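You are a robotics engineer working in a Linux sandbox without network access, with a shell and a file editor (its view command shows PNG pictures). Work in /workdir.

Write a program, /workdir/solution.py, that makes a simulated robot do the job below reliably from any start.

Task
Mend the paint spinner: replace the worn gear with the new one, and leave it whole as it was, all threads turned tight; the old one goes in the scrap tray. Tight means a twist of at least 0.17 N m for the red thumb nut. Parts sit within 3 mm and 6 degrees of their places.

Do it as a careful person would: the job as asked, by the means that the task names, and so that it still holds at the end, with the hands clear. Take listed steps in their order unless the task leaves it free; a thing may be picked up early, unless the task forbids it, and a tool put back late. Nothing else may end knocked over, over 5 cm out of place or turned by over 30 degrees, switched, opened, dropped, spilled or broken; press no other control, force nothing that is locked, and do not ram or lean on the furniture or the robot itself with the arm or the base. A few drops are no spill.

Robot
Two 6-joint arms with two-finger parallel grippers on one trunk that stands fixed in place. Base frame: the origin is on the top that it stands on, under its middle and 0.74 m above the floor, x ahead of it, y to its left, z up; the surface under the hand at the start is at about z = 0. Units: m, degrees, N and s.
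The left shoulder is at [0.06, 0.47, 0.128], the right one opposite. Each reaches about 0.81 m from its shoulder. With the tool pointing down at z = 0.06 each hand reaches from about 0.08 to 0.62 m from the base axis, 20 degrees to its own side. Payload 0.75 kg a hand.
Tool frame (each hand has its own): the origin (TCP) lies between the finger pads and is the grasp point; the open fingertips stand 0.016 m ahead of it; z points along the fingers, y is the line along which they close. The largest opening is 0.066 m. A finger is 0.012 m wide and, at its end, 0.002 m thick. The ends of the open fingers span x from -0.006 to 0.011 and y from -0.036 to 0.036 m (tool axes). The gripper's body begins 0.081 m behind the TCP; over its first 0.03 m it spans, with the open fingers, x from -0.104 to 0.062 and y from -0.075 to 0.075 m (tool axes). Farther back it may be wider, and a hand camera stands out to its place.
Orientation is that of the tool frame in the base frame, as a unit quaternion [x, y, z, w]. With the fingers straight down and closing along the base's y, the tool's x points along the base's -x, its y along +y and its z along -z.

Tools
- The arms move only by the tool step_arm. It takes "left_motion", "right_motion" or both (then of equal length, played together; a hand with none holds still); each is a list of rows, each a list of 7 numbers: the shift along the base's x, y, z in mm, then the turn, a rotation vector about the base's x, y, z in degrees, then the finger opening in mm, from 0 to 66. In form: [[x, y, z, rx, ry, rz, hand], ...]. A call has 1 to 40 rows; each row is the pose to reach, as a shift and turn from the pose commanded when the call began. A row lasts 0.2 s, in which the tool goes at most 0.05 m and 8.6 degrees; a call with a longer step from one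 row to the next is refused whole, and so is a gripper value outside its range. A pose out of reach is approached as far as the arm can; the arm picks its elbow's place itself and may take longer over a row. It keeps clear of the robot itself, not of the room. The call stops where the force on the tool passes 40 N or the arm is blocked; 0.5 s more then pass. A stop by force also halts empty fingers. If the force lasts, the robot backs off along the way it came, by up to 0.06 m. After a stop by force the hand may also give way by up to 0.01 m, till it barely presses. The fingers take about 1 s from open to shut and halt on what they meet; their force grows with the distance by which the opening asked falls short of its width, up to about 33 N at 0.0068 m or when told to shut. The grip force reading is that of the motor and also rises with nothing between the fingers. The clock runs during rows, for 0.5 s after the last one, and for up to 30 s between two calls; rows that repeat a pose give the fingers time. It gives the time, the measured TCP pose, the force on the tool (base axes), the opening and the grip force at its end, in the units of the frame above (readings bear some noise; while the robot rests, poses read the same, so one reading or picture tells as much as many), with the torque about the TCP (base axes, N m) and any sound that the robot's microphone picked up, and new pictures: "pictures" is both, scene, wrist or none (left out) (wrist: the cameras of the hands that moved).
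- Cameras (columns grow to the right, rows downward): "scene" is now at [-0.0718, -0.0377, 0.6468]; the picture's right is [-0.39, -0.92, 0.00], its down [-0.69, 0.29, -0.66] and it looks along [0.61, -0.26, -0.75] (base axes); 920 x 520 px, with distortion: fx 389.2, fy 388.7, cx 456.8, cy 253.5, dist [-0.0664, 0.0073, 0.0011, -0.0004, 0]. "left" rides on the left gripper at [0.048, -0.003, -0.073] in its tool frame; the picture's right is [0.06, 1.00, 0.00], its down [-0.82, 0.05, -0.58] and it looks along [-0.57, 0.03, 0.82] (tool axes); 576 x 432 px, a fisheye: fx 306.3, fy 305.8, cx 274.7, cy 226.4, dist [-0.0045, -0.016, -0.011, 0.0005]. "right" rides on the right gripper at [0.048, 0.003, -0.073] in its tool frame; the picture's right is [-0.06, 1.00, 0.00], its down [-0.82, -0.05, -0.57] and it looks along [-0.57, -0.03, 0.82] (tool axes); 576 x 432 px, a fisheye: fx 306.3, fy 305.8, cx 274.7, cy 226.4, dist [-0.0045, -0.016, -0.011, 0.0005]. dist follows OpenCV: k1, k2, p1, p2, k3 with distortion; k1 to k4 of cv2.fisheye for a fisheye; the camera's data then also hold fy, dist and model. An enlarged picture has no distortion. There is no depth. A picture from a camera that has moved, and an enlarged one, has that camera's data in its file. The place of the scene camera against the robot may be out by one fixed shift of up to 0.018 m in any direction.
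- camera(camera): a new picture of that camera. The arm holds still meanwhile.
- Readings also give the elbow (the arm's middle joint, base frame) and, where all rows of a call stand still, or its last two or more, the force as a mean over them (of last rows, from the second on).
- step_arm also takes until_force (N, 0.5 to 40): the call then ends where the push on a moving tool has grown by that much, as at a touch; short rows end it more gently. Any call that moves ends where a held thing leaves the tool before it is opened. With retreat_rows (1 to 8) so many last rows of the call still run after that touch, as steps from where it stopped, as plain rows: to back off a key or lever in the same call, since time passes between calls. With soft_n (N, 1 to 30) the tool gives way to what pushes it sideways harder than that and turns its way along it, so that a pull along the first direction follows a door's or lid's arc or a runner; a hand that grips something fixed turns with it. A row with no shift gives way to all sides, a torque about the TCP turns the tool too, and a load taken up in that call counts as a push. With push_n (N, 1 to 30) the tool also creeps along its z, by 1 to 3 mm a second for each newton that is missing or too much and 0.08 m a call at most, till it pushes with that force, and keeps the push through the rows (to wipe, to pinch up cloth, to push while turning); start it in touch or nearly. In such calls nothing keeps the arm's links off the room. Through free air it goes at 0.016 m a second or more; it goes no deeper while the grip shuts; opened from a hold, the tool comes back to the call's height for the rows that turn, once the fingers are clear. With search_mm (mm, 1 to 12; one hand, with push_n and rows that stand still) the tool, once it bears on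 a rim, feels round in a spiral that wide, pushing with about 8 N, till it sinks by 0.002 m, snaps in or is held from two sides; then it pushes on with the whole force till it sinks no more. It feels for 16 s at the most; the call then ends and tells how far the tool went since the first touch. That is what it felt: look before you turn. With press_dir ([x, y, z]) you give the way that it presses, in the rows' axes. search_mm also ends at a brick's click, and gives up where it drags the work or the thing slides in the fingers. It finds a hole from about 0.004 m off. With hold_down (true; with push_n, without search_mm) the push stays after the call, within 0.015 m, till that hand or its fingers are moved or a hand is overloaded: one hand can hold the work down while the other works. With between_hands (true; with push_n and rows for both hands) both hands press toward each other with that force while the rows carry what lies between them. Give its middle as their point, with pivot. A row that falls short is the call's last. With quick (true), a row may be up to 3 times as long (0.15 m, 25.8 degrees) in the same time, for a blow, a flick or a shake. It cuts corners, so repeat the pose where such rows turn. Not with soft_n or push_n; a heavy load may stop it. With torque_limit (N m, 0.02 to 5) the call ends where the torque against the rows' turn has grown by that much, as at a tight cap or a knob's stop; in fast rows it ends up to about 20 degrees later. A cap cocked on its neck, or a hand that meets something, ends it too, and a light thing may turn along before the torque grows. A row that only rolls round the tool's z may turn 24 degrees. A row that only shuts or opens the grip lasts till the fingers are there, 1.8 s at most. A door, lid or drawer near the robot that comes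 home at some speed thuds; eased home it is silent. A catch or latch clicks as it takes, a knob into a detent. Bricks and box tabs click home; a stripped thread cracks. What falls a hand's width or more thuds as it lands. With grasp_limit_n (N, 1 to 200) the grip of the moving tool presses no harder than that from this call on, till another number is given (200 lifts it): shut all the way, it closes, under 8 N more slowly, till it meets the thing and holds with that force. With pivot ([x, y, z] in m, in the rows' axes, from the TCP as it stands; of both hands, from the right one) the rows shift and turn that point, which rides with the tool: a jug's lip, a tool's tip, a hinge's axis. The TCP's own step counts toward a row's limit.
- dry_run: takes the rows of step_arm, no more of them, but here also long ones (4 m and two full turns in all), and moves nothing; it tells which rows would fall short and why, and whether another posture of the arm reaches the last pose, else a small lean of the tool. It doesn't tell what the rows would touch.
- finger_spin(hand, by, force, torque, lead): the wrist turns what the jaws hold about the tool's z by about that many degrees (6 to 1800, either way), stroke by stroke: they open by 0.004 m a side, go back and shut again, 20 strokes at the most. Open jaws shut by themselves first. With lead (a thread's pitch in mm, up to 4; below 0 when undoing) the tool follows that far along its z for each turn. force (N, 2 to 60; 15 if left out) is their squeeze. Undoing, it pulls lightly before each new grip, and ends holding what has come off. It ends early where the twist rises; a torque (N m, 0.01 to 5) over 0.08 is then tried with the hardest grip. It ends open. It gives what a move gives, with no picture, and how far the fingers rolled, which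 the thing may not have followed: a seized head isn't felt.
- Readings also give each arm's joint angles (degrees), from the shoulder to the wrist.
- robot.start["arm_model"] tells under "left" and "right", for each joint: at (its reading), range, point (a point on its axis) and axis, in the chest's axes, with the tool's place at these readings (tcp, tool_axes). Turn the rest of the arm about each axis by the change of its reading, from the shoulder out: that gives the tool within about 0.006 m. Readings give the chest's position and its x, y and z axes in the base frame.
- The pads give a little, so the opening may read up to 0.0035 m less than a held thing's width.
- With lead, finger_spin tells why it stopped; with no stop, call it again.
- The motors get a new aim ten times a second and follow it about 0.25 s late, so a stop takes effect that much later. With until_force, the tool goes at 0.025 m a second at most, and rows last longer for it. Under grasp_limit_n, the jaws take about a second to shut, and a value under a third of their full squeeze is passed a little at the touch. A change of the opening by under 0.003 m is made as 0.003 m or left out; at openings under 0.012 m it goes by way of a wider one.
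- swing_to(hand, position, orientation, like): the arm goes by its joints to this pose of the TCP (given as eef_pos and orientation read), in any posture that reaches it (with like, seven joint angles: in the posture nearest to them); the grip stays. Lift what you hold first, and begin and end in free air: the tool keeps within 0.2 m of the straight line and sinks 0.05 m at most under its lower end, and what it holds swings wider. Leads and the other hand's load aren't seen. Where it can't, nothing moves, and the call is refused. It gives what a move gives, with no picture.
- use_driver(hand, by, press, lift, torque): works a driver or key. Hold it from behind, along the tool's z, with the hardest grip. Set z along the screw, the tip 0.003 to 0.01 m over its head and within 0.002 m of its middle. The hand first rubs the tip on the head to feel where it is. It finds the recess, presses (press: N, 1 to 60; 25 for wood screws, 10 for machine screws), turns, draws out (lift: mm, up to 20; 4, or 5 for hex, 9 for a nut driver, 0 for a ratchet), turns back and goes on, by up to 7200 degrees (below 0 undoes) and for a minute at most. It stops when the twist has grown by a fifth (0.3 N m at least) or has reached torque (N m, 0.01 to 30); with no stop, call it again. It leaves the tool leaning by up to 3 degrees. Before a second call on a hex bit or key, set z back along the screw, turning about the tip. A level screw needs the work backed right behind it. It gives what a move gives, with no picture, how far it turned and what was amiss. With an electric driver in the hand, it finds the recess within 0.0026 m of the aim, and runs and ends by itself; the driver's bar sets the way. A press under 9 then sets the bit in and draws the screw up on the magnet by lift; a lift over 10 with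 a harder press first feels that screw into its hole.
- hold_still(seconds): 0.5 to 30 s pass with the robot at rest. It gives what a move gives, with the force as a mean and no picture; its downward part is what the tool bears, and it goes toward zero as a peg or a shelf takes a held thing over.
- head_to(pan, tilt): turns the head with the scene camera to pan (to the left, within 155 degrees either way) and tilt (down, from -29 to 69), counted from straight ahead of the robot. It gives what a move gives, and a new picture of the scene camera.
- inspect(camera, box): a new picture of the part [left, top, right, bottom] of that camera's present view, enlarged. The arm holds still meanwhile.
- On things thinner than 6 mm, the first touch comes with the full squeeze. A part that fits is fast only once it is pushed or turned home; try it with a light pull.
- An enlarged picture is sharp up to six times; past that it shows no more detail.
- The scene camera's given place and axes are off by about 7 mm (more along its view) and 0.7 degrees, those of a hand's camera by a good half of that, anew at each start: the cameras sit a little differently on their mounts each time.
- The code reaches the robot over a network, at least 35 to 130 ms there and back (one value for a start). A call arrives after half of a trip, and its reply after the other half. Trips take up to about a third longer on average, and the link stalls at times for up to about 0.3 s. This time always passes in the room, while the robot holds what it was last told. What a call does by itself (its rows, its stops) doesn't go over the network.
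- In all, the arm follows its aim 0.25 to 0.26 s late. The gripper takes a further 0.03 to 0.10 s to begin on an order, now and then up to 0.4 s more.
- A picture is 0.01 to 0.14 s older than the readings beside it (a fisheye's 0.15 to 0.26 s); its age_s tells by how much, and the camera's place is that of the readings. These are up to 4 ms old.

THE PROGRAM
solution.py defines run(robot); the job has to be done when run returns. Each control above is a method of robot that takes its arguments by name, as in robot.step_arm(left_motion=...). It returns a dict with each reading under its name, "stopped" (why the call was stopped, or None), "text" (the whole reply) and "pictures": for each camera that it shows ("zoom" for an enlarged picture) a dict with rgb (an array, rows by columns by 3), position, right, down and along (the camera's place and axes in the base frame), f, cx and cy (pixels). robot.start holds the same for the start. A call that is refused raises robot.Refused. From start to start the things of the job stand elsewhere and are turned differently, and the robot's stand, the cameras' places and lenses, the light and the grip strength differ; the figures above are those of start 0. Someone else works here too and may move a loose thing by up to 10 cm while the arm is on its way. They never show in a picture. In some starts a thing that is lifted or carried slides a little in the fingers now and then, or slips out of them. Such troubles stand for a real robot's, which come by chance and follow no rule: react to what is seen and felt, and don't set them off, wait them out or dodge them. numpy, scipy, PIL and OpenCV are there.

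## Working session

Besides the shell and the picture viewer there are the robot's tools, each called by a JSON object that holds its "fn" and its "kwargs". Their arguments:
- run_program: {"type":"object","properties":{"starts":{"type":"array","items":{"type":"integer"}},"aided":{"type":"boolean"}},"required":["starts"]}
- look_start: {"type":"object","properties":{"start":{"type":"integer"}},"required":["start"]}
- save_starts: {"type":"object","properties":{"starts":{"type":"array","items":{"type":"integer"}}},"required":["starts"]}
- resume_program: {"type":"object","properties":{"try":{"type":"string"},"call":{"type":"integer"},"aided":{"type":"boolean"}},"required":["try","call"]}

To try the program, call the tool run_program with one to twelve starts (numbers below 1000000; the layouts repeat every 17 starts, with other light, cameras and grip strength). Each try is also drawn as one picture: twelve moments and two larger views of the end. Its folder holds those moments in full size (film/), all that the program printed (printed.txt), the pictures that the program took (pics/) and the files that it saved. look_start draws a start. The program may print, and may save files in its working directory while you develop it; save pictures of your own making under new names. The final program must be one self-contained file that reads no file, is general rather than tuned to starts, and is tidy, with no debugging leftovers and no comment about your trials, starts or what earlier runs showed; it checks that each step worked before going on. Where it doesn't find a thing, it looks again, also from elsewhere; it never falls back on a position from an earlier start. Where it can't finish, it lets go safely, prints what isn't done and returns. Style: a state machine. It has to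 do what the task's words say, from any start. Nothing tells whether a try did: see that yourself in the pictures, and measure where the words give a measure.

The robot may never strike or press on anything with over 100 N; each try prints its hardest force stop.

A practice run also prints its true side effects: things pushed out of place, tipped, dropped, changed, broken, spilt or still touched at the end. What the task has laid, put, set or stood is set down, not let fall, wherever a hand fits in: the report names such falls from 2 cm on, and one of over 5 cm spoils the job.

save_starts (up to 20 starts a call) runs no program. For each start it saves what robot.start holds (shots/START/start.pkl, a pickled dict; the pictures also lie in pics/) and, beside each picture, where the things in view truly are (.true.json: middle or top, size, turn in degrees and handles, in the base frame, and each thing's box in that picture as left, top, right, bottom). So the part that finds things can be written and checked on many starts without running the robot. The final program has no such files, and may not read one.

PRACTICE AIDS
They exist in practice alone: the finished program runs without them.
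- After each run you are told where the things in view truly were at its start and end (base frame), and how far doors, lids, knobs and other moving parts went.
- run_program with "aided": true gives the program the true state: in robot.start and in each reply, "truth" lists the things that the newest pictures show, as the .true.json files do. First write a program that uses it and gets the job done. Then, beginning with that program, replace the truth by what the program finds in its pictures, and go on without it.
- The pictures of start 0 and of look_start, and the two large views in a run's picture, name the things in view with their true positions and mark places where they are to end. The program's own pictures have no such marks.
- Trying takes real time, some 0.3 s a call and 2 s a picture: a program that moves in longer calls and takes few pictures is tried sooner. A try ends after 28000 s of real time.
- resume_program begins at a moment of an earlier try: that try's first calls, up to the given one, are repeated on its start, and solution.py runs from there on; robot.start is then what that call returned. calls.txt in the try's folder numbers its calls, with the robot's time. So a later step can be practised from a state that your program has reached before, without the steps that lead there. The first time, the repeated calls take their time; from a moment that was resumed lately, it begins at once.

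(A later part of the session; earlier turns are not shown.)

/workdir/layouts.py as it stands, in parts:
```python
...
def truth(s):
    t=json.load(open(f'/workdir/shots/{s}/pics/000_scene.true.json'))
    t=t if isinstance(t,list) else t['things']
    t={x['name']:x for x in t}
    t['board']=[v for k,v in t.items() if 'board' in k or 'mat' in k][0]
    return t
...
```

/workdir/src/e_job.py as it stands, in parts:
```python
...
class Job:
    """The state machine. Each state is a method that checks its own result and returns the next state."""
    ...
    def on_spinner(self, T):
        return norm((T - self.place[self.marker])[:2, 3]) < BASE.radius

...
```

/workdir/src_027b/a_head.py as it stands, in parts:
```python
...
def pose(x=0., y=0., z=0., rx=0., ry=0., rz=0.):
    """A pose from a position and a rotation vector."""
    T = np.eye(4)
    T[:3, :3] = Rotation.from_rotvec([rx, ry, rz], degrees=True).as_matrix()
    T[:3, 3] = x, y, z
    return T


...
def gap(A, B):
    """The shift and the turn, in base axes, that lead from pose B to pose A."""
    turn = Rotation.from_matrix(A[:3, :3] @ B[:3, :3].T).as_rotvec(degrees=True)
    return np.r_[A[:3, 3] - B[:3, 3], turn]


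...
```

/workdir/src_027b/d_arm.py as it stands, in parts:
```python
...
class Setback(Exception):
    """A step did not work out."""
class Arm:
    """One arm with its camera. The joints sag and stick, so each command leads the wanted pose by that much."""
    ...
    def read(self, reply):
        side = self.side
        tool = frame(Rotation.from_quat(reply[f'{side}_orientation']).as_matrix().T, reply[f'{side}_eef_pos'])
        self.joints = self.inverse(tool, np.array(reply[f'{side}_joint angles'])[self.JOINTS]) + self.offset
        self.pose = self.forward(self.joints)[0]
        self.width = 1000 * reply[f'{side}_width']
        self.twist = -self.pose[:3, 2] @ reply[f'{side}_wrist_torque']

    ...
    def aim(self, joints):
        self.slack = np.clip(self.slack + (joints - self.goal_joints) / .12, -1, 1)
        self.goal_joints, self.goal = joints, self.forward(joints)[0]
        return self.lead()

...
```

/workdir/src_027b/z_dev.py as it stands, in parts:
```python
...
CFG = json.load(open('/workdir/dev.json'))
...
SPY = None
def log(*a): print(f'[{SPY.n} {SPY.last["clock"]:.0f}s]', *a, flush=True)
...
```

{"fn": "run_program", "kwargs": {"starts": [71,82,79,75,77,69,67,30], "aided": true}}

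```text
start 71: the program ran to its end; ended at 91 s after 68 calls; force stops 0; side effects: none; picture: runs/028_start71/film.png
truly, at the start (base frame, m): paint spinner base middle [0.397, -0.027, 0.049], turned -92.0 degrees; new gear middle [0.4, -0.162, 0.019], turned -78.0 degrees; grey platter middle [0.397, -0.027, 0.068], turned -92.0 degrees; red thumb nut middle [0.397, -0.027, 0.085], turned -92.0 degrees; spinner scrap top [0.37, -0.279, 0.012], turned -88.0 degrees; scrap tray middle [0.37, -0.279, 0.021], turned -88.0 degrees; brown work board middle [0.342, -0.005, 0.004], turned -88.0 degrees; leaflet middle [0.621, -0.047, 0.133], turned -90.0 degrees
truly, at the end (base frame, m): paint spinner base middle [0.402, -0.029, 0.049], turned -94.0 degrees; new gear middle [0.4, -0.162, 0.019], turned -78.0 degrees; orange gear bridge middle [0.402, -0.029, 0.053], turned -94.0 degrees; grey platter middle [0.402, -0.029, 0.068], turned -94.0 degrees; red thumb nut middle [0.402, -0.029, 0.085], turned -94.0 degrees; worn gear middle [0.399, -0.063, 0.036], turned -94.0 degrees; spinner scrap top [0.37, -0.279, 0.012], turned -88.0 degrees; scrap tray middle [0.37, -0.279, 0.021], turned -88.0 degrees; brown work board middle [0.342, -0.005, 0.004], turned -88.0 degrees
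1, 0.9] q7 -7.8 tw -0.00
[65 84s]     move [398.2 -22.8 134. ] e [ 2.97 -1.18 -1.91  0.11 -0.05 -0.03] w 53.6 F [6.5, 8.7, 2.0]
[66 86s]     move [392.3 -28.3 135.4] e [ 1.45 -0.16 -0.25 -0.08 -0.01  0.15] w 53.6 F [2.0, 3.2, -0.1]
[67 86s]   see platter m 1.00 [404.2 -32.9  59.4] tilt [0. 0.] yaw -4.6 d [11.8 -8.  -0.7] 0.3s
[67 86s] STATE LEAVE red nut real 422
[68 91s]     move [ 290.4 -462.   230.8] e [ 0.25 -1.84  0.76 -0.18  0.23 -0.15] w 53.6 F [0.5, -0.1, 0.2]
The spinner is mended.

start 82: the program ran to its end; ended at 84 s after 60 calls; force stops 0; side effects: none; picture: runs/028_start82/film.png
truly, at the start (base frame, m): paint spinner base middle [0.363, -0.027, 0.049], turned -69.0 degrees; new gear middle [0.356, -0.191, 0.019], turned 104.0 degrees; grey platter middle [0.363, -0.027, 0.068], turned -69.0 degrees; red thumb nut middle [0.363, -0.027, 0.085], turned -69.0 degrees; spinner scrap top [0.313, -0.327, 0.012], turned 4.0 degrees; brown work board middle [0.322, -0.083, 0.004], turned -87.0 degrees; scrap tray middle [0.313, -0.327, 0.021], turned 4.0 degrees; leaflet middle [0.617, -0.043, 0.133], turned -93.0 degrees
truly, at the end (base frame, m): paint spinner base middle [0.361, -0.027, 0.049], turned -72.0 degrees; new gear middle [0.356, -0.191, 0.019], turned 104.0 degrees; orange gear bridge middle [0.361, -0.027, 0.053], turned -72.0 degrees; grey platter middle [0.361, -0.027, 0.068], turned -72.0 degrees; red thumb nut middle [0.361, -0.027, 0.085], turned -72.0 degrees; worn gear middle [0.371, -0.059, 0.036], turned -73.0 degrees; spinner scrap top [0.313, -0.327, 0.012], turned 4.0 degrees; scrap tray middle [0.313, -0.327, 0.021], turned 4.0 degrees; brown work board middle [0.322, -0.083, 0.004],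 turned -87.0 degrees
] q7 -6.8 tw -0.01
[57 77s]     move [361.9 -21.4 136.8] e [-1.1  -2.01  2.54 -0.1   0.13 -0.02] w 52.6 F [-5.0, -7.3, -2.3]
[58 78s]     move [361.4 -22.3 135. ] e [-0.31 -0.2   0.74  0.05 -0.14  0.07] w 52.6 F [5.9, 7.8, 1.4]
[59 78s]   see platter m 0.96 [360.3 -24.2  57.7] tilt [-0.1 -0. ] yaw -12.5 d [-0.   0.1 -0.2] 0.1s
[59 78s] STATE LEAVE red nut real 328
[60 84s]     move [ 289.4 -459.4  229.4] e [-0.91  0.53 -0.64 -0.12 -0.08  0.09] w 52.6 F [1.7, 1.1, 0.2]
The spinner is mended.

start 79: the program ran to its end; ended at 87 s after 62 calls; force stops 0; side effects: none; picture: runs/028_start79/film.png
truly, at the start (base frame, m): paint spinner base middle [0.361, 0.011, 0.049], turned -115.0 degrees; new gear middle [0.336, -0.131, 0.019], turned 173.0 degrees; grey platter middle [0.361, 0.011, 0.068], turned -115.0 degrees; red thumb nut middle [0.361, 0.011, 0.085], turned -115.0 degrees; spinner scrap top [0.304, -0.275, 0.012], turned 174.0 degrees; scrap tray middle [0.304, -0.275, 0.021], turned 174.0 degrees; brown work board middle [0.347, -0.029, 0.004], turned -91.0 degrees; leaflet middle [0.624, -0.05, 0.133], turned -92.0 degrees
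truly, at the end (base frame, m): paint spinner base middle [0.353, 0.013, 0.049], turned -115.0 degrees; new gear middle [0.336, -0.131, 0.019], turned 173.0 degrees; orange gear bridge middle [0.353, 0.013, 0.053], turned -115.0 degrees; grey platter middle [0.353, 0.013, 0.068], turned -115.0 degrees; red thumb nut middle [0.353, 0.013, 0.085], turned -115.0 degrees; worn gear middle [0.339, -0.018, 0.036], turned -115.0 degrees; spinner scrap top [0.304, -0.275, 0.012], turned 174.0 degrees; scrap tray middle [0.304, -0.275, 0.021], turned 174.0 degrees; brown work board middle [0.347, -0.029, 0.004], turned -91.0 degrees
 0.5] q7 -2.2 tw -0.06
[59 81s]     move [348.   23.3 134.5] e [ 0.5   0.11  1.17  0.12 -0.05  0.01] w 53.6 F [6.1, 9.8, 2.8]
[60 82s]     move [344.   14.4 133.5] e [ 1.   -1.51  0.93  0.05 -0.18  0.2 ] w 53.6 F [1.6, 2.0, 0.1]
[61 82s]   see platter m 1.00 [347.5  22.8  56.7] tilt [-0.   0.1] yaw 6.7 d [ 0.3 -0.4 -0.1] 0.1s
[61 82s] STATE LEAVE red nut real 373
[62 87s]     move [ 290.1 -461.8  229.5] e [ 0.09 -1.85 -0.48 -0.01  0.06 -0.19] w 53.6 F [0.8, 0.2, -0.4]
The spinner is mended.

start 75: the program ran to its end; ended at 90 s after 66 calls; force stops 0; side effects: none; picture: runs/028_start75/film.png
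truly, at the start (base frame, m): paint spinner base middle [0.361, 0.034, 0.049], turned -102.0 degrees; new gear middle [0.402, -0.108, 0.019], turned -93.0 degrees; grey platter middle [0.361, 0.034, 0.068], turned -102.0 degrees; red thumb nut middle [0.361, 0.034, 0.085], turned -102.0 degrees; spinner scrap top [0.273, -0.183, 0.012], turned 12.0 degrees; scrap tray middle [0.273, -0.183, 0.021], turned 12.0 degrees; brown work board middle [0.337, -0.05, 0.004], turned -91.0 degrees; leaflet middle [0.631, -0.05, 0.133], turned -90.0 degrees
truly, at the end (base frame, m): paint spinner base middle [0.367, 0.033, 0.049], turned -103.0 degrees; new gear middle [0.402, -0.108, 0.019], turned -93.0 degrees; orange gear bridge middle [0.367, 0.033, 0.053], turned -103.0 degrees; grey platter middle [0.367, 0.033, 0.068], turned -103.0 degrees; red thumb nut middle [0.367, 0.033, 0.085], turned -103.0 degrees; worn gear middle [0.359, 0.0, 0.036], turned -104.0 degrees; spinner scrap top [0.273, -0.183, 0.012], turned 12.0 degrees; scrap tray middle [0.273, -0.183, 0.021], turned 12.0 degrees; brown work board middle [0.337, -0.05, 0.004], turned -91.0 degrees
 -6.3 tw -0.04
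[63 83s]     move [358.9  45.7 134.7] e [ 1.02 -0.69  2.09  0.18  0.05 -0.04] w 52.7 F [-2.2, -5.4, -2.7]
[64 85s]     move [349.8  30.2 134.9] e [ 0.94 -0.92  4.24  0.38 -0.21 -0.06] w 52.7 F [-5.0, -8.9, -3.3]
[65 85s]   see platter m 1.00 [360.   42.7  56.3] tilt [-0.1 -0.1] yaw -11.8 d [ 3.6 -1.3  0.1] 0.1s
[65 85s] STATE LEAVE red nut real 419
[66 90s]     move [ 291.  -459.9  231.4] e [ 0.72  0.26  1.4   0.02 -0.15  0.01] w 52.7 F [-0.5, 0.1, 0.7]
The spinner is mended.

start 77: the program ran to its end; ended at 90 s after 66 calls; force stops 0; side effects: none; picture: runs/028_start77/film.png
truly, at the start (base frame, m): paint spinner base middle [0.377, 0.034, 0.049], turned -76.0 degrees; new gear middle [0.352, -0.132, 0.019], turned 94.0 degrees; grey platter middle [0.377, 0.034, 0.068], turned -76.0 degrees; red thumb nut middle [0.377, 0.034, 0.085], turned -76.0 degrees; spinner scrap top [0.249, -0.232, 0.012], turned -21.0 degrees; brown work board middle [0.328, -0.039, 0.004], turned -94.0 degrees; scrap tray middle [0.249, -0.232, 0.021], turned -21.0 degrees; leaflet middle [0.617, -0.047, 0.133], turned -90.0 degrees
truly, at the end (base frame, m): paint spinner base middle [0.372, 0.034, 0.049], turned -76.0 degrees; new gear middle [0.352, -0.132, 0.019], turned 94.0 degrees; orange gear bridge middle [0.372, 0.034, 0.053], turned -76.0 degrees; grey platter middle [0.372, 0.034, 0.068], turned -76.0 degrees; red thumb nut middle [0.372, 0.034, 0.085], turned -76.0 degrees; worn gear middle [0.38, 0.001, 0.036], turned -76.0 degrees; spinner scrap top [0.249, -0.232, 0.012], turned -21.0 degrees; scrap tray middle [0.249, -0.232, 0.021], turned -21.0 degrees; brown work board middle [0.328, -0.039, 0.004], turned -94.0 degrees
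7 -2.9 tw -0.10
[63 84s]     move [375.8  30.3 140.7] e [-1.82 -0.26  5.09  0.08 -0.08  0.23] w 52.8 F [-4.9, -7.5, -3.5]
[64 85s]     move [369.9  17.6 135.2] e [-0.02 -0.67  1.69 -0.05  0.03  0.26] w 52.8 F [-4.3, -7.0, -3.1]
[65 85s]   see platter m 1.00 [378.   31.6  59.3] tilt [ 0. -0.] yaw -16.4 d [-0.  -0.3 -0.2] 0.1s
[65 85s] STATE LEAVE red nut real 409
[66 90s]     move [ 289.5 -461.4  231.1] e [-0.55 -1.33  1.12 -0.01  0.15 -0.24] w 52.8 F [-2.7, 0.4, -2.3]
The spinner is mended.

start 69: the program ran to its end; ended at 92 s after 58 calls; force stops 0; side effects: none; picture: runs/028_start69/film.png
truly, at the start (base frame, m): paint spinner base middle [0.408, -0.03, 0.049], turned -80.0 degrees; new gear middle [0.396, -0.226, 0.019], turned -151.0 degrees; grey platter middle [0.408, -0.03, 0.068], turned -80.0 degrees; red thumb nut middle [0.408, -0.03, 0.085], turned -80.0 degrees; spinner scrap top [0.371, -0.323, 0.012], turned -90.0 degrees; scrap tray middle [0.371, -0.323, 0.021], turned -90.0 degrees; brown work board middle [0.353, -0.048, 0.004], turned -90.0 degrees; leaflet middle [0.629, -0.127, 0.133], turned -91.0 degrees
truly, at the end (base frame, m): paint spinner base middle [0.408, -0.032, 0.049], turned -80.0 degrees; new gear middle [0.396, -0.226, 0.019], turned -151.0 degrees; orange gear bridge middle [0.408, -0.032, 0.053], turned -80.0 degrees; grey platter middle [0.408, -0.032, 0.068], turned -80.0 degrees; red thumb nut middle [0.408, -0.032, 0.085], turned -80.0 degrees; worn gear middle [0.413, -0.066, 0.036], turned -80.0 degrees; spinner scrap top [0.371, -0.323, 0.012], turned -90.0 degrees; scrap tray middle [0.371, -0.323, 0.021], turned -90.0 degrees
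-1.5] q7 -2.3 tw -0.00
[55 84s]     move [402.9 -33.1 135.4] e [-1.15 -0.55  1.72 -0.01  0.    0.01] w 52.8 F [0.4, 0.4, -0.2]
[56 86s]     move [402.2 -36.6 136.7] e [ 1.22 -0.29  3.28  0.34 -0.34  0.01] w 52.8 F [4.5, 6.2, 2.4]
[57 86s]   see platter m 0.66 [403.3 -32.8  57.1] tilt [ 0.  -0.1] yaw 9.0 d [ 0.1  0.5 -0.2] 1.8s
[57 86s] STATE LEAVE red nut real 356
[58 92s]     move [ 291.2 -459.9  232.1] e [ 1.15 -0.    2.14 -0.05  0.27  0.11] w 52.8 F [2.1, 1.2, 0.8]
The spinner is mended.

start 67: the program ran to its end; ended at 86 s after 62 calls; force stops 0; side effects: none; picture: runs/028_start67/film.png
truly, at the start (base frame, m): paint spinner base middle [0.381, 0.01, 0.049], turned -69.0 degrees; new gear middle [0.332, -0.159, 0.019], turned -79.0 degrees; grey platter middle [0.381, 0.01, 0.068], turned -69.0 degrees; red thumb nut middle [0.381, 0.01, 0.085], turned -69.0 degrees; spinner scrap top [0.353, -0.276, 0.012], turned 118.0 degrees; scrap tray middle [0.353, -0.276, 0.021], turned 118.0 degrees; brown work board middle [0.345, -0.035, 0.004], turned -91.0 degrees; leaflet middle [0.63, -0.052, 0.133], turned -89.0 degrees
truly, at the end (base frame, m): paint spinner base middle [0.373, 0.015, 0.049], turned -76.0 degrees; new gear middle [0.332, -0.158, 0.019], turned -79.0 degrees; orange gear bridge middle [0.373, 0.015, 0.053], turned -76.0 degrees; grey platter middle [0.373, 0.015, 0.068], turned -76.0 degrees; red thumb nut middle [0.373, 0.015, 0.085], turned -76.0 degrees; worn gear middle [0.381, -0.018, 0.036], turned -76.0 degrees; spinner scrap top [0.353, -0.276, 0.012], turned 118.0 degrees; scrap tray middle [0.353, -0.276, 0.021], turned 118.0 degrees; brown work board middle [0.345, -0.035, 0.004], turned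 -91.0 degrees
] q7 -3.4 tw -0.01
[59 80s]     move [371.5  20.5 138. ] e [-0.33  0.59  4.46  0.5  -0.33  0.18] w 52.8 F [0.6, 0.9, 0.2]
[60 81s]     move [366.2   7.8 133.6] e [ 1.23 -1.33  1.24  0.07 -0.14  0.23] w 52.8 F [-1.5, -4.5, -2.7]
[61 81s]   see platter m 0.86 [370.7  18.4  56.8] tilt [-0.1  0.1] yaw -15.8 d [ 0.2  0.1 -0.2] 0.1s
[61 81s] STATE LEAVE red nut real 392
[62 86s]     move [ 290.9 -460.   231.6] e [ 0.99  0.    1.56 -0.09 -0.27 -0.03] w 52.8 F [3.3, 1.7, 1.6]
The spinner is mended.

start 30: the program ran to its end; ended at 74 s after 55 calls; force stops 0; side effects: none; picture: runs/028_start30/film.png
truly, at the start (base frame, m): paint spinner base middle [0.378, -0.043, 0.049], turned -103.0 degrees; new gear middle [0.38, -0.246, 0.019], turned -66.0 degrees; grey platter middle [0.378, -0.043, 0.068], turned -103.0 degrees; red thumb nut middle [0.378, -0.043, 0.085], turned -103.0 degrees; spinner scrap top [0.356, -0.371, 0.012], turned -91.0 degrees; scrap tray middle [0.356, -0.371, 0.021], turned -91.0 degrees; brown work board middle [0.342, -0.095, 0.004], turned -91.0 degrees; leaflet middle [0.617, -0.047, 0.133], turned -90.0 degrees
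truly, at the end (base frame, m): paint spinner base middle [0.374, -0.046, 0.049], turned -105.0 degrees; new gear middle [0.38, -0.246, 0.019], turned -66.0 degrees; orange gear bridge middle [0.374, -0.046, 0.053], turned -105.0 degrees; grey platter middle [0.374, -0.046, 0.068], turned -105.0 degrees; red thumb nut middle [0.374, -0.046, 0.085], turned -105.0 degrees; worn gear middle [0.365, -0.079, 0.036], turned -105.0 degrees; spinner scrap top [0.356, -0.371, 0.012], turned -91.0 degrees; scrap tray middle [0.356, -0.371, 0.021], turned -91.0 degrees; brown work board middle [0.342, -0.095, 0.004], turned -91.0 degrees
] q7 -0.1 tw -0.04
[52 68s]     move [379.3 -50.5 134.9] e [-0.58 -0.5  -0.39  0.09 -0.05 -0.03] w 53.3 F [1.0, 1.7, -1.0]
[53 70s]     move [378.6 -51.3 134.5] e [-1.7  -1.41 -0.79 -0.31  0.22  0.04] w 53.3 F [-6.7, -5.6, -3.4]
[54 70s]   see platter m 1.00 [378.3 -52.3  58.6] tilt [0.2 0.2] yaw -14.7 d [-0.1 -0.3 -0.1] 0.1s
[54 70s] STATE LEAVE red nut real 262
[55 74s]     move [ 288.7 -459.7  229.3] e [-1.52  0.13 -0.69 -0.08  0.21  0.19] w 53.3 F [0.2, 1.3, -0.9]
The spinner is mended.
```

```bash
cd /workdir && awk -F'[][ ]' '$2>=24' runs/028_start71/printed.txt | cut -c1-165 | head -70; grep -h -v '^\[' runs/028_*/printed.txt | sort | uniq -c | cut -c1-100; grep -h '!!' runs/028_*/printed.txt
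```

```text
[24 40s]     move [396.4 -34.5 136.8] e [-0.82 -0.6   1.13 -0.11 -0.08  0.12] w 54.0 F [-2.2, -2.6, -2.0]
[25 43s]     settle [400.3 -29.2 107.7] e [-0.66 -0.2   4.02  0.05 -0.19  0.06] w 54.0 F [-1.5, -2.3, -0.3]
[26 43s]   see platter m 1.00 [399.4 -30.7  59.5] tilt [-0.  0.] yaw -3.0 d [-0.2  0.1  0.1] 0.1s
[27 45s]     press [400.4 -28.4  86.7] e [ 0.02  1.36 -0.52  0.06 -0.1   0.19] w 54.0 F [-0.7, -2.5, 1.8]
[29 47s]     grip [401.8 -27.8  87.4] e [ 1.4   0.6   0.7   0.2  -0.15 -0.  ] w 31.4 F [1.0, 1.5, -0.1] q7 -0.2 tw 0.00
[30 49s]     press [376.6 -34.   87.8] e [ 28.92 -13.36   1.13   0.25  -1.68  -2.31] w 31.4 F [18.0, 12.0, -1.9]
[31 49s]   see platter m 0.98 [375.  -36.4  59.7] tilt [-0.4 -0. ] yaw -4.4 d [ 0.2  0.5 -0.1] 0.1s
[32 51s]     press [342.6 -34.6  87.6] e [21.58 -9.6   0.92  0.37 -1.46 -2.05] w 31.4 F [14.7, 10.7, -0.7]
[33 51s]   see platter m 0.97 [341.  -36.8  59.7] tilt [-0.1 -0.1] yaw -2.4 d [0.1 0.1 0.1] 0.1s
[34 53s]     press [310.6 -38.1  87.6] e [ 24.35 -10.34   0.86   0.29  -1.42  -2.19] w 31.4 F [14.8, 9.3, -0.4]
[35 53s]   see platter m 0.97 [309.1 -40.2  59.6] tilt [-0.2 -0.1] yaw -3.0 d [ 0.1  0.1 -0. ] 0.2s
[37 55s]     grip [310.4 -38.6  87.5] e [-0.2  -0.51 -0.01 -0.06  0.1   0.1 ] w 53.4 F [-1.0, -2.9, -1.5] q7 9.9 tw 0.01
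[38 57s]     move [310.  -38.5 136.3] e [-0.63 -0.42  0.41  0.12  0.16  0.09] w 53.4 F [1.7, 1.8, 0.7]
[39 58s]     move [311.  -39.5 134.4] e [ 0.83 -1.27 -1.48 -0.03  0.15 -0.19] w 53.4 F [-1.2, -2.0, -2.0]
[40 58s]   see platter m 1.00 [309.4 -40.5  59.5] tilt [-0.   0.1] yaw -3.0 d [ 0.3 -0.2 -0.1] 0.2s
[41 60s]     move [311.  -39.2 134.2] e [ 0.33 -0.99 -1.77 -0.22  0.17 -0.15] w 53.4 F [-2.7, -5.8, -3.5]
[42 60s]   see platter m 1.00 [309.5 -40.4  59.5] tilt [-0.1  0. ] yaw -3.0 d [0.1 0.1 0. ] 0.1s
[42 60s] STATE PUT_BACK red nut real 250
[43 62s]     move [311.9 -38.8 133.5] e [ 1.29 -0.6  -2.47  0.04 -0.05 -0.14] w 53.4 F [0.3, 0.1, -1.1]
[44 62s]   see platter m 1.00 [309.2 -40.3  59.7] tilt [-0. -0.] yaw -3.0 d [-0.4  0.   0.2] 0.1s
[45 64s]     move [307.8 -43.7 133.9] e [ 0.45 -1.06 -1.88 -0.26  0.2  -0.  ] w 53.4 F [-2.2, -3.2, -2.1]
[46 67s]     settle [310.5 -39.1 101.2] e [-0.15 -0.91 -2.7  -0.12  0.12 -0.14] w 53.4 F [-1.4, -1.6, -1.8]
[47 67s]   see platter m 1.00 [309.1 -40.3  59.3] tilt [-0. -0.] yaw -3.0 d [-0.1 -0.  -0.4] 0.1s
[48 69s]     press [309.9 -39.6  85.3] e [-0.19 -0.45 -1.75 -0.03  0.01 -0.03] w 53.4 F [-2.4, -5.7, 0.3]
[50 71s]     grip [310.2 -39.3  84.5] e [ 0.29  0.3  -0.71  0.1   0.06 -0.04] w 31.4 F [-0.9, -2.8, -0.5] q7 8.0 tw -0.02
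[51 74s]     press [337.  -29.4  83.6] e [-30.36  15.81  -1.64  -0.06   1.79   2.64] w 31.6 F [-17.2, -10.3, 1.5]
[52 74s]   see platter m 0.99 [335.  -31.4  59.3] tilt [ 0.1 -0.1] yaw -3.1 d [-0.3 -0.9  0.9] 0.1s
[53 75s]     press [366.5 -23.7  83.4] e [-28.34  16.32  -1.85  -0.07   1.71   2.73] w 31.6 F [-18.9, -11.3, 0.0]
[54 75s]   see platter m 0.99 [364.4 -26.   59.2] tilt [-0.   0.1] yaw -3.4 d [-0.1 -0.2  0.1] 0.1s
[55 77s]     press [391.6 -20.6  83.4] e [-32.9   20.97  -1.89   0.17   1.86   3.08] w 31.6 F [-21.9, -12.7, 0.7]
[56 77s]   see platter m 0.98 [389.3 -23.2  59.3] tilt [0.1 0.1] yaw -3.8 d [-0.2 -0.4  0.1] 0.1s
[57 78s]     press [391.8 -20.5  83.5] e [-34.26  25.34  -1.81   0.44   1.75   3.09] w 31.6 F [1.6, 18.7, 0.9]
[58 78s]   see platter m 0.98 [389.4 -23.2  59.3] tilt [ 0.1 -0.1] yaw -3.7 d [-0.1 -0.2 -0. ] 0.1s
[59 79s]     press [392.1 -20.4  83.5] e [-40.44  30.13  -1.72   0.58   1.56   3.81] w 31.6 F [-17.1, -3.8, -0.1]
[60 79s]   see platter m 0.97 [389.6 -23.4  59.4] tilt [ 0.1 -0. ] yaw -3.5 d [-0.2 -0.3 -0. ] 0.1s
[61 80s]     press [395.2 -21.6  84.2] e [-43.81  33.32  -1.07   0.93   2.     4.69] w 31.6 F [-17.3, -5.3, -0.4]
[62 80s]   see platter m 0.96 [392.4 -24.9  60.1] tilt [0.7 0.1] yaw -3.4 d [-0.2 -0.4  0. ] 0.1s
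[64 83s]     grip [398.  -23.9  83.8] e [ 2.78 -2.32 -0.4   0.06 -0.09 -0.1 ] w 53.6 F [7.5, 8.1, 0.9] q7 -7.8 tw -0.00
[65 84s]     move [398.2 -22.8 134. ] e [ 2.97 -1.18 -1.91  0.11 -0.05 -0.03] w 53.6 F [6.5, 8.7, 2.0]
[66 86s]     move [392.3 -28.3 135.4] e [ 1.45 -0.16 -0.25 -0.08 -0.01  0.15] w 53.6 F [2.0, 3.2, -0.1]
[67 86s]   see platter m 1.00 [404.2 -32.9  59.4] tilt [0. 0.] yaw -4.6 d [11.8 -8.  -0.7] 0.3s
[67 86s] STATE LEAVE red nut real 422
[68 91s]     move [ 290.4 -462.   230.8] e [ 0.25 -1.84  0.76 -0.18  0.23 -0.15] w 53.6 F [0.5, -0.1, 0.2]
The spinner is mended.
     24 
      8                                                                                             
      8 The spinner is mended.
```

```bash
cd /workdir && cat >> src/z_dev.py <<'E'
if CFG.get('drop'):
    import random
    _send, _run = Arm.send, Job.run
    DROP = dict(job=None, n=0, rng=None)
    def jrun(job):
        DROP['job'] = job; DROP['rng'] = random.Random(int(abs(job.robot.start['right_eef_pos'][0]) * 1e4) + CFG.get('seed', 0)); _run(job)
    Job.run = jrun
    def send(arm, commands, **o):
        job, rng = DROP['job'], DROP['rng']
        if job and job.held and arm.width > 5 and arm.opening == 0 and 6 <= len(commands) <= 24 and DROP['n'] < CFG['drop']:
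            far = norm((commands[-1] - arm.command)[:2, 3]) > 80
            hover = len(commands) >= 13 and norm((commands[-1] - commands[-8])[:3, 3]) < 25 and not far and job.on_spinner(arm.pose) and norm((commands[-1] - commands[-4])[:3, 3]) > .5
            if far and rng.random() < CFG.get('p', .3) or hover and rng.random() < CFG.get('ph', .03):
                DROP['n'] += 1; k = rng.randrange(1, len(commands) - 3)
                rows = [[*map(float, gap(C, arm.command)), 0. if i < k - 1 else arm.width + 12] for i, C in enumerate(commands[:k + 2])]
                arm.read(SPY.step_arm(right_motion=rows)); arm.command = commands[k + 1]
                arm.read(SPY.step_arm(right_motion=[[0] * 7]))
                r = SPY.camera(camera='scene'); r = SPY.camera(camera='right')
                key = job.held.name.split()[0]
                log('DROP', job.held.name, 'hover' if hover else 'far', k, len(commands), 'hand', arm.pose[:3, 3].round(), 'spinner', job.place[job.marker][:2, 3].round(),
                    [{k: t.get(k) for k in ('name', 'centre', 'tilt', 'foot_top_z')} for t in SPY.truth.values() if key in t['name']])
                arm.aim(arm.joints); raise Setback('injected drop')
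        return _send(arm, commands, **o)
    Arm.send = send
E
./build.sh dev '{"drop":4,"p":0.35,"ph":0.04,"const":{"PATIENCE":12}}'
```

```text
1315 solution.py
{"drop":4,"p":0.35,"ph":0.04,"const":{"PATIENCE":12}}
```

{"fn": "run_program", "kwargs": {"starts": [0,1,2,4,5,6,7,8,9,27,28,32], "aided": true}}

```text
start 0: the program ran to its end; ended at 798 s after 564 calls; force stops 0; side effects: none; picture: runs/029_start0/film.png
truly, at the start (base frame, m): paint spinner base middle [0.298, -0.077, 0.049], turned -97.0 degrees; new gear middle [0.44, -0.135, 0.019], turned -151.0 degrees; grey platter middle [0.298, -0.077, 0.068], turned -97.0 degrees; red thumb nut middle [0.298, -0.077, 0.085], turned -97.0 degrees; spinner scrap top [0.303, -0.295, 0.012], turned -70.0 degrees; scrap tray middle [0.303, -0.295, 0.021], turned -70.0 degrees; brown work board middle [0.35, -0.132, 0.004], turned -90.0 degrees; leaflet middle [0.627, -0.014, 0.133], turned -92.0 degrees
truly, at the end (base frame, m): paint spinner base middle [0.297, -0.079, 0.049], turned -97.0 degrees; new gear middle [0.292, -0.113, 0.036], turned -109.0 degrees; orange gear bridge middle [0.296, -0.079, 0.053], turned -97.0 degrees; grey platter middle [0.297, -0.08, 0.068], turned -37.0 degrees; red thumb nut middle [0.297, -0.079, 0.085], turned 0.0 degrees; worn gear middle [0.303, -0.294, 0.023], turned -147.0 degrees; spinner scrap top [0.304, -0.295, 0.012], turned -70.0 degrees; scrap tray middle [0.304, -0.295, 0.021], turned -70.0 degrees; brown work board middle [0.35, -0.132, 0.004], turned -90.0 degrees
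[543 770s]     roll [298.8 -78.9  97.4] e [-0.69 -0.51  0.43 -0.11  0.26  0.58] w 22.3 F [-3.2, -3.6, -0.1] q7 142.0 tw 0.12
[544 770s]     roll [298.8 -78.9  97.4] e [-0.7  -0.5   0.47 -0.17  0.11  0.65] w 22.3 F [-1.1, -3.9, 0.1] q7 154.1 tw 0.25
[545 771s]     roll [298.8 -78.9  97.4] e [-0.7  -0.5   0.48 -0.14  0.11  0.81] w 22.3 F [-2.5, -4.7, 0.1] q7 156.9 tw 0.23
[546 772s]     roll [298.8 -78.9  97.4] e [-0.69 -0.51  0.48 -0.18  0.2   0.87] w 22.3 F [0.6, 0.0, 0.6] q7 159.8 tw 0.29
[547 773s]     grip [299.  -78.1  97.3] e [-0.5   0.2   0.39 -0.04  0.02  0.14] w 34.3 F [1.8, 3.1, -1.7] q7 160.6 tw 0.08
[548 777s]     roll [299.2 -79.   97.9] e [-0.29 -0.61  0.98 -0.17  0.19 -0.78] w 34.3 F [-2.7, -2.7, -1.3] q7 -159.3 tw -0.09
[549 778s]     grip [299.8 -78.5  97.8] e [ 0.31 -0.11  0.89 -0.03  0.11 -0.17] w 22.6 F [0.2, 0.7, -0.2] q7 -159.9 tw -0.08
[550 779s]     roll [299.7 -78.6  97.8] e [ 0.2  -0.21  0.9  -0.09 -0.04  0.44] w 22.3 F [0.7, 0.8, -0.3] q7 -157.4 tw 0.25
[551 780s]     roll [299.5 -78.7  97.8] e [ 0.   -0.31  0.9  -0.09  0.07  0.58] w 22.3 F [0.5, 0.4, -1.0] q7 -154.6 tw 0.32
[552 780s]     roll [299.5 -78.7  97.8] e [ 0.   -0.31  0.91 -0.07  0.07  0.63] w 22.3 F [-0.1, 0.4, -0.7] q7 -151.7 tw 0.34
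[553 781s]     roll [299.5 -78.7  97.8] e [ 0.   -0.3   0.92 -0.13 -0.06  0.68] w 22.3 F [0.7, 0.5, -0.2] q7 -148.6 tw 0.35
[554 782s]     roll [299.5 -78.7  97.8] e [ 0.   -0.31  0.93 -0.11 -0.06  0.76] w 22.3 F [1.0, 0.0, 0.4] q7 -145.7 tw 0.39
[555 783s]     roll [299.5 -78.7  97.9] e [ 0.   -0.31  1.04 -0.09 -0.07  1.09] w 22.3 F [1.8, 1.2, 0.0] q7 -143.0 tw 0.46
[557 785s]     grip [299.1 -79.6  97.9] e [-0.4  -0.9  -0.01 -0.15  0.21 -0.23] w 44.2 F [-1.3, -0.9, -1.5] q7 -142.9 tw -0.03
[558 786s]     move [298.7 -80.2 137.2] e [-0.77 -1.52  3.29  0.13 -0.1  -0.16] w 44.2 F [-1.1, -0.5, -1.1]
[559 786s]   see platter m 1.00 [298.5 -79.3  57.4] tilt [-0. -0.] yaw -97.4 d [ 0.1  0.1 -0. ] 0.1s
[560 786s]   see red nut m 0.92 [298.7 -78.9  78.1] tilt [ 0.1 -0.1] yaw -106.6 d [-0.   0.  -0.9] 0.2s
The nut has taken a twist of 0.29 N m.
[560 786s] STATE PUT_BACK  real 3457
[562 793s]     move [301.7 -78.3 135.3] e [ 1.89 -1.07  1.39 -0.16 -0.26 -0.18] w 44.2 F [2.3, 3.5, 1.3]
[563 793s]   see platter m 0.99 [298.6 -79.5  57.5] tilt [0.  0.1] yaw -97.3 d [ 0.1 -0.3  0.1] 0.1s
[563 793s] STATE LEAVE  real 3472
[564 798s]     move [ 289.1 -460.1  231.2] e [-0.78 -0.13  1.18 -0.11  0.02  0.01] w 44.2 F [0.8, 1.8, 0.9]
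The spinner is mended.

start 1: the program ran to its end; ended at 929 s after 492 calls; force stops 0; side effects: none; picture: runs/029_start1/film.png
truly, at the start (base frame, m): paint spinner base middle [0.408, -0.03, 0.049], turned -80.0 degrees; new gear middle [0.396, -0.226, 0.019], turned -151.0 degrees; grey platter middle [0.408, -0.03, 0.068], turned -80.0 degrees; red thumb nut middle [0.408, -0.03, 0.085], turned -80.0 degrees; spinner scrap top [0.371, -0.323, 0.012], turned -90.0 degrees; scrap tray middle [0.371, -0.323, 0.021], turned -90.0 degrees; brown work board middle [0.353, -0.048, 0.004], turned -90.0 degrees; leaflet middle [0.629, -0.127, 0.133], turned -91.0 degrees
truly, at the end (base frame, m): paint spinner base middle [0.368, -0.085, 0.049], turned -80.0 degrees; new gear middle [0.396, -0.226, 0.019], turned -151.0 degrees; orange gear bridge middle [0.368, -0.085, 0.053], turned -80.0 degrees; grey platter middle [0.368, -0.085, 0.068], turned -80.0 degrees; red thumb nut middle [0.312, -0.035, 0.076], turned -35.0 degrees; worn gear middle [0.373, -0.119, 0.036], turned -80.0 degrees; spinner scrap top [0.371, -0.323, 0.012], turned -90.0 degrees; scrap tray middle [0.371, -0.323, 0.021], turned -90.0 degrees
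3 -0.2   0.19  0.24] w 65.9 F [-5.0, -6.8, -3.3]
[469 880s]   see red nut m 0.16 [318.6 -28.7  28.1] tilt [0.1 0.1] yaw -87.7 d [-32.5   8.8  20.9] 1.7s
[470 883s]     move [338.9 -32.9 134.7] e [ 0.33 -0.43  0.5  -0.05 -0.14 -0.04] w 65.9 F [0.4, 2.3, 0.1]
[471 883s]   see red nut m 0.26 [313.6 -22.8   3.9] tilt [0.3 1.6] yaw -94.8 d [-24.9   9.6  -3.3] 1.8s
[472 886s]     move [288.8 -98.2 133.7] e [ 0.18  1.76 -0.51  0.15 -0.04  0.02] w 65.9 F [2.7, 4.9, 0.1]
[473 886s]   see red nut m 0.15 [295.2 -93.  -17.3] tilt [0.2 0.7] yaw -95.0 d [  6.7   7.  -24.5] 1.8s
[474 890s]     move [ 195.7 -113.2  230.1] e [-0.7   0.8   0.1   0.12 -0.19  0.14] w 65.9 F [1.8, 5.5, 3.1]
[476 893s]     move [343.9  -1.3 134.8] e [ 0.36 -1.33  0.61 -0.1   0.14  0.2 ] w 65.9 F [-1.4, -2.8, -1.2]
[477 893s]   see red nut m 0.31 [309.7 -35.6  21. ] tilt [ 0.1 -0.3] yaw -86.9 d [-33.8 -35.6  13.8] 1.6s
[478 896s]     move [332.3  -8.4 136. ] e [-1.27  1.51  1.76  0.24 -0.35  0.37] w 65.9 F [0.6, 2.3, 0.4]
[479 896s]   see red nut m 0.22 [306.4 -25.8   8.3] tilt [-0.   0.1] yaw -94.8 d [-27.2 -15.9   1.1] 1.8s
[480 902s]     move [143.    3.2 230.3] e [-1.53  0.9   0.29  0.21 -0.01  0.26] w 65.9 F [2.2, 11.2, 4.8]
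[482 906s]     move [360.1 -52.4 130.4] e [ 1.52 -2.41 -3.83 -0.6   0.27 -0.34] w 65.9 F [-2.5, -3.5, -4.1]
[483 906s]   see red nut m 0.07 [383.5 -80.4  -2.9] tilt [0.2 0.1] yaw -85.3 d [ 24.9 -30.5 -10.1] 1.6s
[484 909s]     move [343.8 -45.1 134.4] e [-2.3  -0.18  0.23 -0.2   0.19  0.15] w 65.9 F [-4.6, -6.6, -3.6]
[485 909s]   see red nut m 0.18 [313.3 -21.2  37.1] tilt [ 0.9 -0.8] yaw -93.4 d [-32.8  23.7  29.9] 1.8s
[486 916s]     move [312.1 -63.1 231.4] e [-0.55 -0.96  1.41 -0.01 -0.1   0.14] w 65.9 F [-3.1, -4.8, -3.2]
[488 920s]     move [295.3 -22.3 132.6] e [-0.81  0.11 -1.58 -0.14  0.15  0.03] w 65.9 F [1.1, 6.4, 0.3]
[489 920s]   see red nut m 0.24 [313.4 -26.1  31.2] tilt [ 0.5 -1.6] yaw -92.4 d [17.4 -3.7 24. ] 1.8s
PICK: the red nut is nowhere to be seen
[489 920s] STATE GIVE_UP red nut real 3016
[491 924s]     grip [295.4 -22.2 132.8] e [ 0.1   0.1   0.18  0.16 -0.04  0.  ] w 65.9 F [3.4, 4.1, 0.3] q7 -0.0 tw -0.01
[492 929s]     move [ 288.7 -461.3  228.8] e [-1.28 -1.26 -1.24 -0.22  0.39 -0.31] w 65.9 F [-0.1, -0.9, -0.6]
Not done: park the red nut, park the platter, park the bridge, park the black gear, scrap the worn gear, fit the new gear, fit the black gear, fit the bridge, fit the platter, fit the red nut, tighten the nut, put the spinner back.

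start 2: the program ran to its end; ended at 912 s after 490 calls; force stops 0; side effects: none; picture: runs/029_start2/film.png
truly, at the start (base frame, m): paint spinner base middle [0.308, -0.048, 0.049], turned -76.0 degrees; new gear middle [0.458, -0.072, 0.019], turned -5.0 degrees; grey platter middle [0.308, -0.048, 0.068], turned -76.0 degrees; red thumb nut middle [0.308, -0.048, 0.085], turned -76.0 degrees; spinner scrap top [0.275, -0.3, 0.012], turned 49.0 degrees; brown work board middle [0.338, -0.069, 0.004], turned -90.0 degrees; scrap tray middle [0.275, -0.3, 0.021], turned 49.0 degrees; leaflet middle [0.622, -0.102, 0.133], turned -88.0 degrees
truly, at the end (base frame, m): paint spinner base middle [0.308, -0.048, 0.049], turned -76.0 degrees; new gear middle [0.458, -0.071, 0.019], turned -5.0 degrees; orange gear bridge middle [0.308, -0.048, 0.053], turned -76.0 degrees; grey platter middle [0.308, -0.048, 0.068], turned -76.0 degrees; red thumb nut middle [0.246, -0.196, 0.02], turned -10.0 degrees; worn gear middle [0.316, -0.081, 0.036], turned -76.0 degrees; spinner scrap top [0.275, -0.3, 0.012], turned 49.0 degrees; scrap tray middle [0.275, -0.3, 0.021], turned 49.0 degrees
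03] w 66.0 F [4.0, 3.0, -0.2]
[467 864s]   see red nut m 0.16 [ 343.8 -298.2   -2.2] tilt [ 0.1 -0.4] yaw -88.4 d [ -3.5   5.2 -11.3] 1.6s
[468 868s]     move [ 292.4 -366.3  135.9] e [ 0.08  2.07 -0.18  0.03  0.12  0.28] w 66.0 F [-0.9, 1.1, -0.1]
[469 868s]   see red nut m 0.18 [ 296.  -368.3   -0.7] tilt [0. 0.] yaw -91.4 d [ 3.7  0.1 -9.8] 1.6s
[470 872s]     move [ 173.1 -252.7  231.8] e [-2.41 -2.18  1.78 -0.   -0.09  0.1 ] w 66.0 F [-2.0, -2.9, -1.5]
[472 874s]     move [ 246.8 -199.1  138.7] e [ 1.94 -0.75  2.61  0.06 -0.13 -0.05] w 66.0 F [0.6, 0.6, -1.3]
[473 874s]   see red nut m 0.21 [ 241.4 -205.7   27. ] tilt [-0.2  1.2] yaw -85.2 d [-3.4 -7.3 17.9] 1.7s
[474 878s]     move [ 347.8 -297.3  138.6] e [ 0.42  1.12  2.52 -0.09 -0.06  0.12] w 66.0 F [2.8, 2.0, 0.8]
[475 878s]   see red nut m 0.18 [ 339.5 -292.5   15.7] tilt [ 0.3 -0.3] yaw -94.0 d [-7.8  5.9  6.6] 1.8s
[476 883s]     move [ 138.6 -131.1  229.8] e [ 0.89 -2.04 -0.21 -0.18 -0.   -0.01] w 66.0 F [0.4, -0.9, -0.4]
[478 887s]     move [ 246.4 -196.3  136.5] e [ 1.56  2.05  0.42 -0.09 -0.08  0.06] w 66.0 F [2.7, 4.2, 0.4]
[479 887s]   see red nut m 0.24 [ 244.4 -200.1   10.6] tilt [-0.2  0.7] yaw -87.7 d [-0.4 -1.7  1.5] 1.8s
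[480 891s]     move [ 342.8 -305.   134.1] e [-2.01  0.85 -1.97 -0.17  0.28  0.05] w 66.0 F [0.6, 0.5, -1.7]
[481 891s]   see red nut m 0.15 [ 345.5 -306.9    7.3] tilt [-0.4 -0.1] yaw -93.2 d [ 0.6 -1.  -1.8] 1.7s
[482 898s]     move [ 296.7 -213.5  230.3] e [-0.35 -0.78  0.3  -0.32  0.1  -0.02] w 66.0 F [-0.4, -0.4, -0.9]
[484 902s]     move [ 246.4 -200.   134.6] e [-0.96 -1.65 -1.45 -0.66  0.28 -0.2 ] w 66.0 F [-2.4, -3.5, -4.1]
[485 902s]   see red nut m 0.21 [ 241.6 -204.    20.2] tilt [ 1.1 -0.9] yaw -94.6 d [-5.8 -5.6 11.2] 1.8s
[486 906s]     move [ 338.8 -311.9  138.8] e [-1.03  1.47  2.71 -0.03 -0.27 -0.05] w 66.0 F [1.4, 0.6, 0.4]
[487 906s]   see red nut m 0.21 [ 342.  -291.4   -9.3] tilt [1.8 1.1] yaw -89.0 d [  2.1  22.  -18.4] 1.7s
PICK: the red nut is nowhere to be seen
[487 906s] STATE GIVE_UP red nut real 3025
[489 909s]     grip [ 337.6 -312.6  138.8] e [-1.2  -0.7   0.02 -0.19  0.31 -0.  ] w 66.0 F [-4.3, -3.6, -3.3] q7 0.5 tw 0.08
[490 912s]     move [ 290.8 -459.7  230.5] e [ 0.71  0.41  0.49 -0.07  0.05 -0.22] w 66.0 F [3.5, 0.3, 0.7]
Not done: park the red nut, park the platter, park the bridge, park the black gear, scrap the worn gear, fit the new gear, fit the black gear, fit the bridge, fit the platter, fit the red nut, tighten the nut.

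start 4: the program ran to its end; ended at 1001 s after 631 calls; force stops 0; side effects: none; picture: runs/029_start4/film.png
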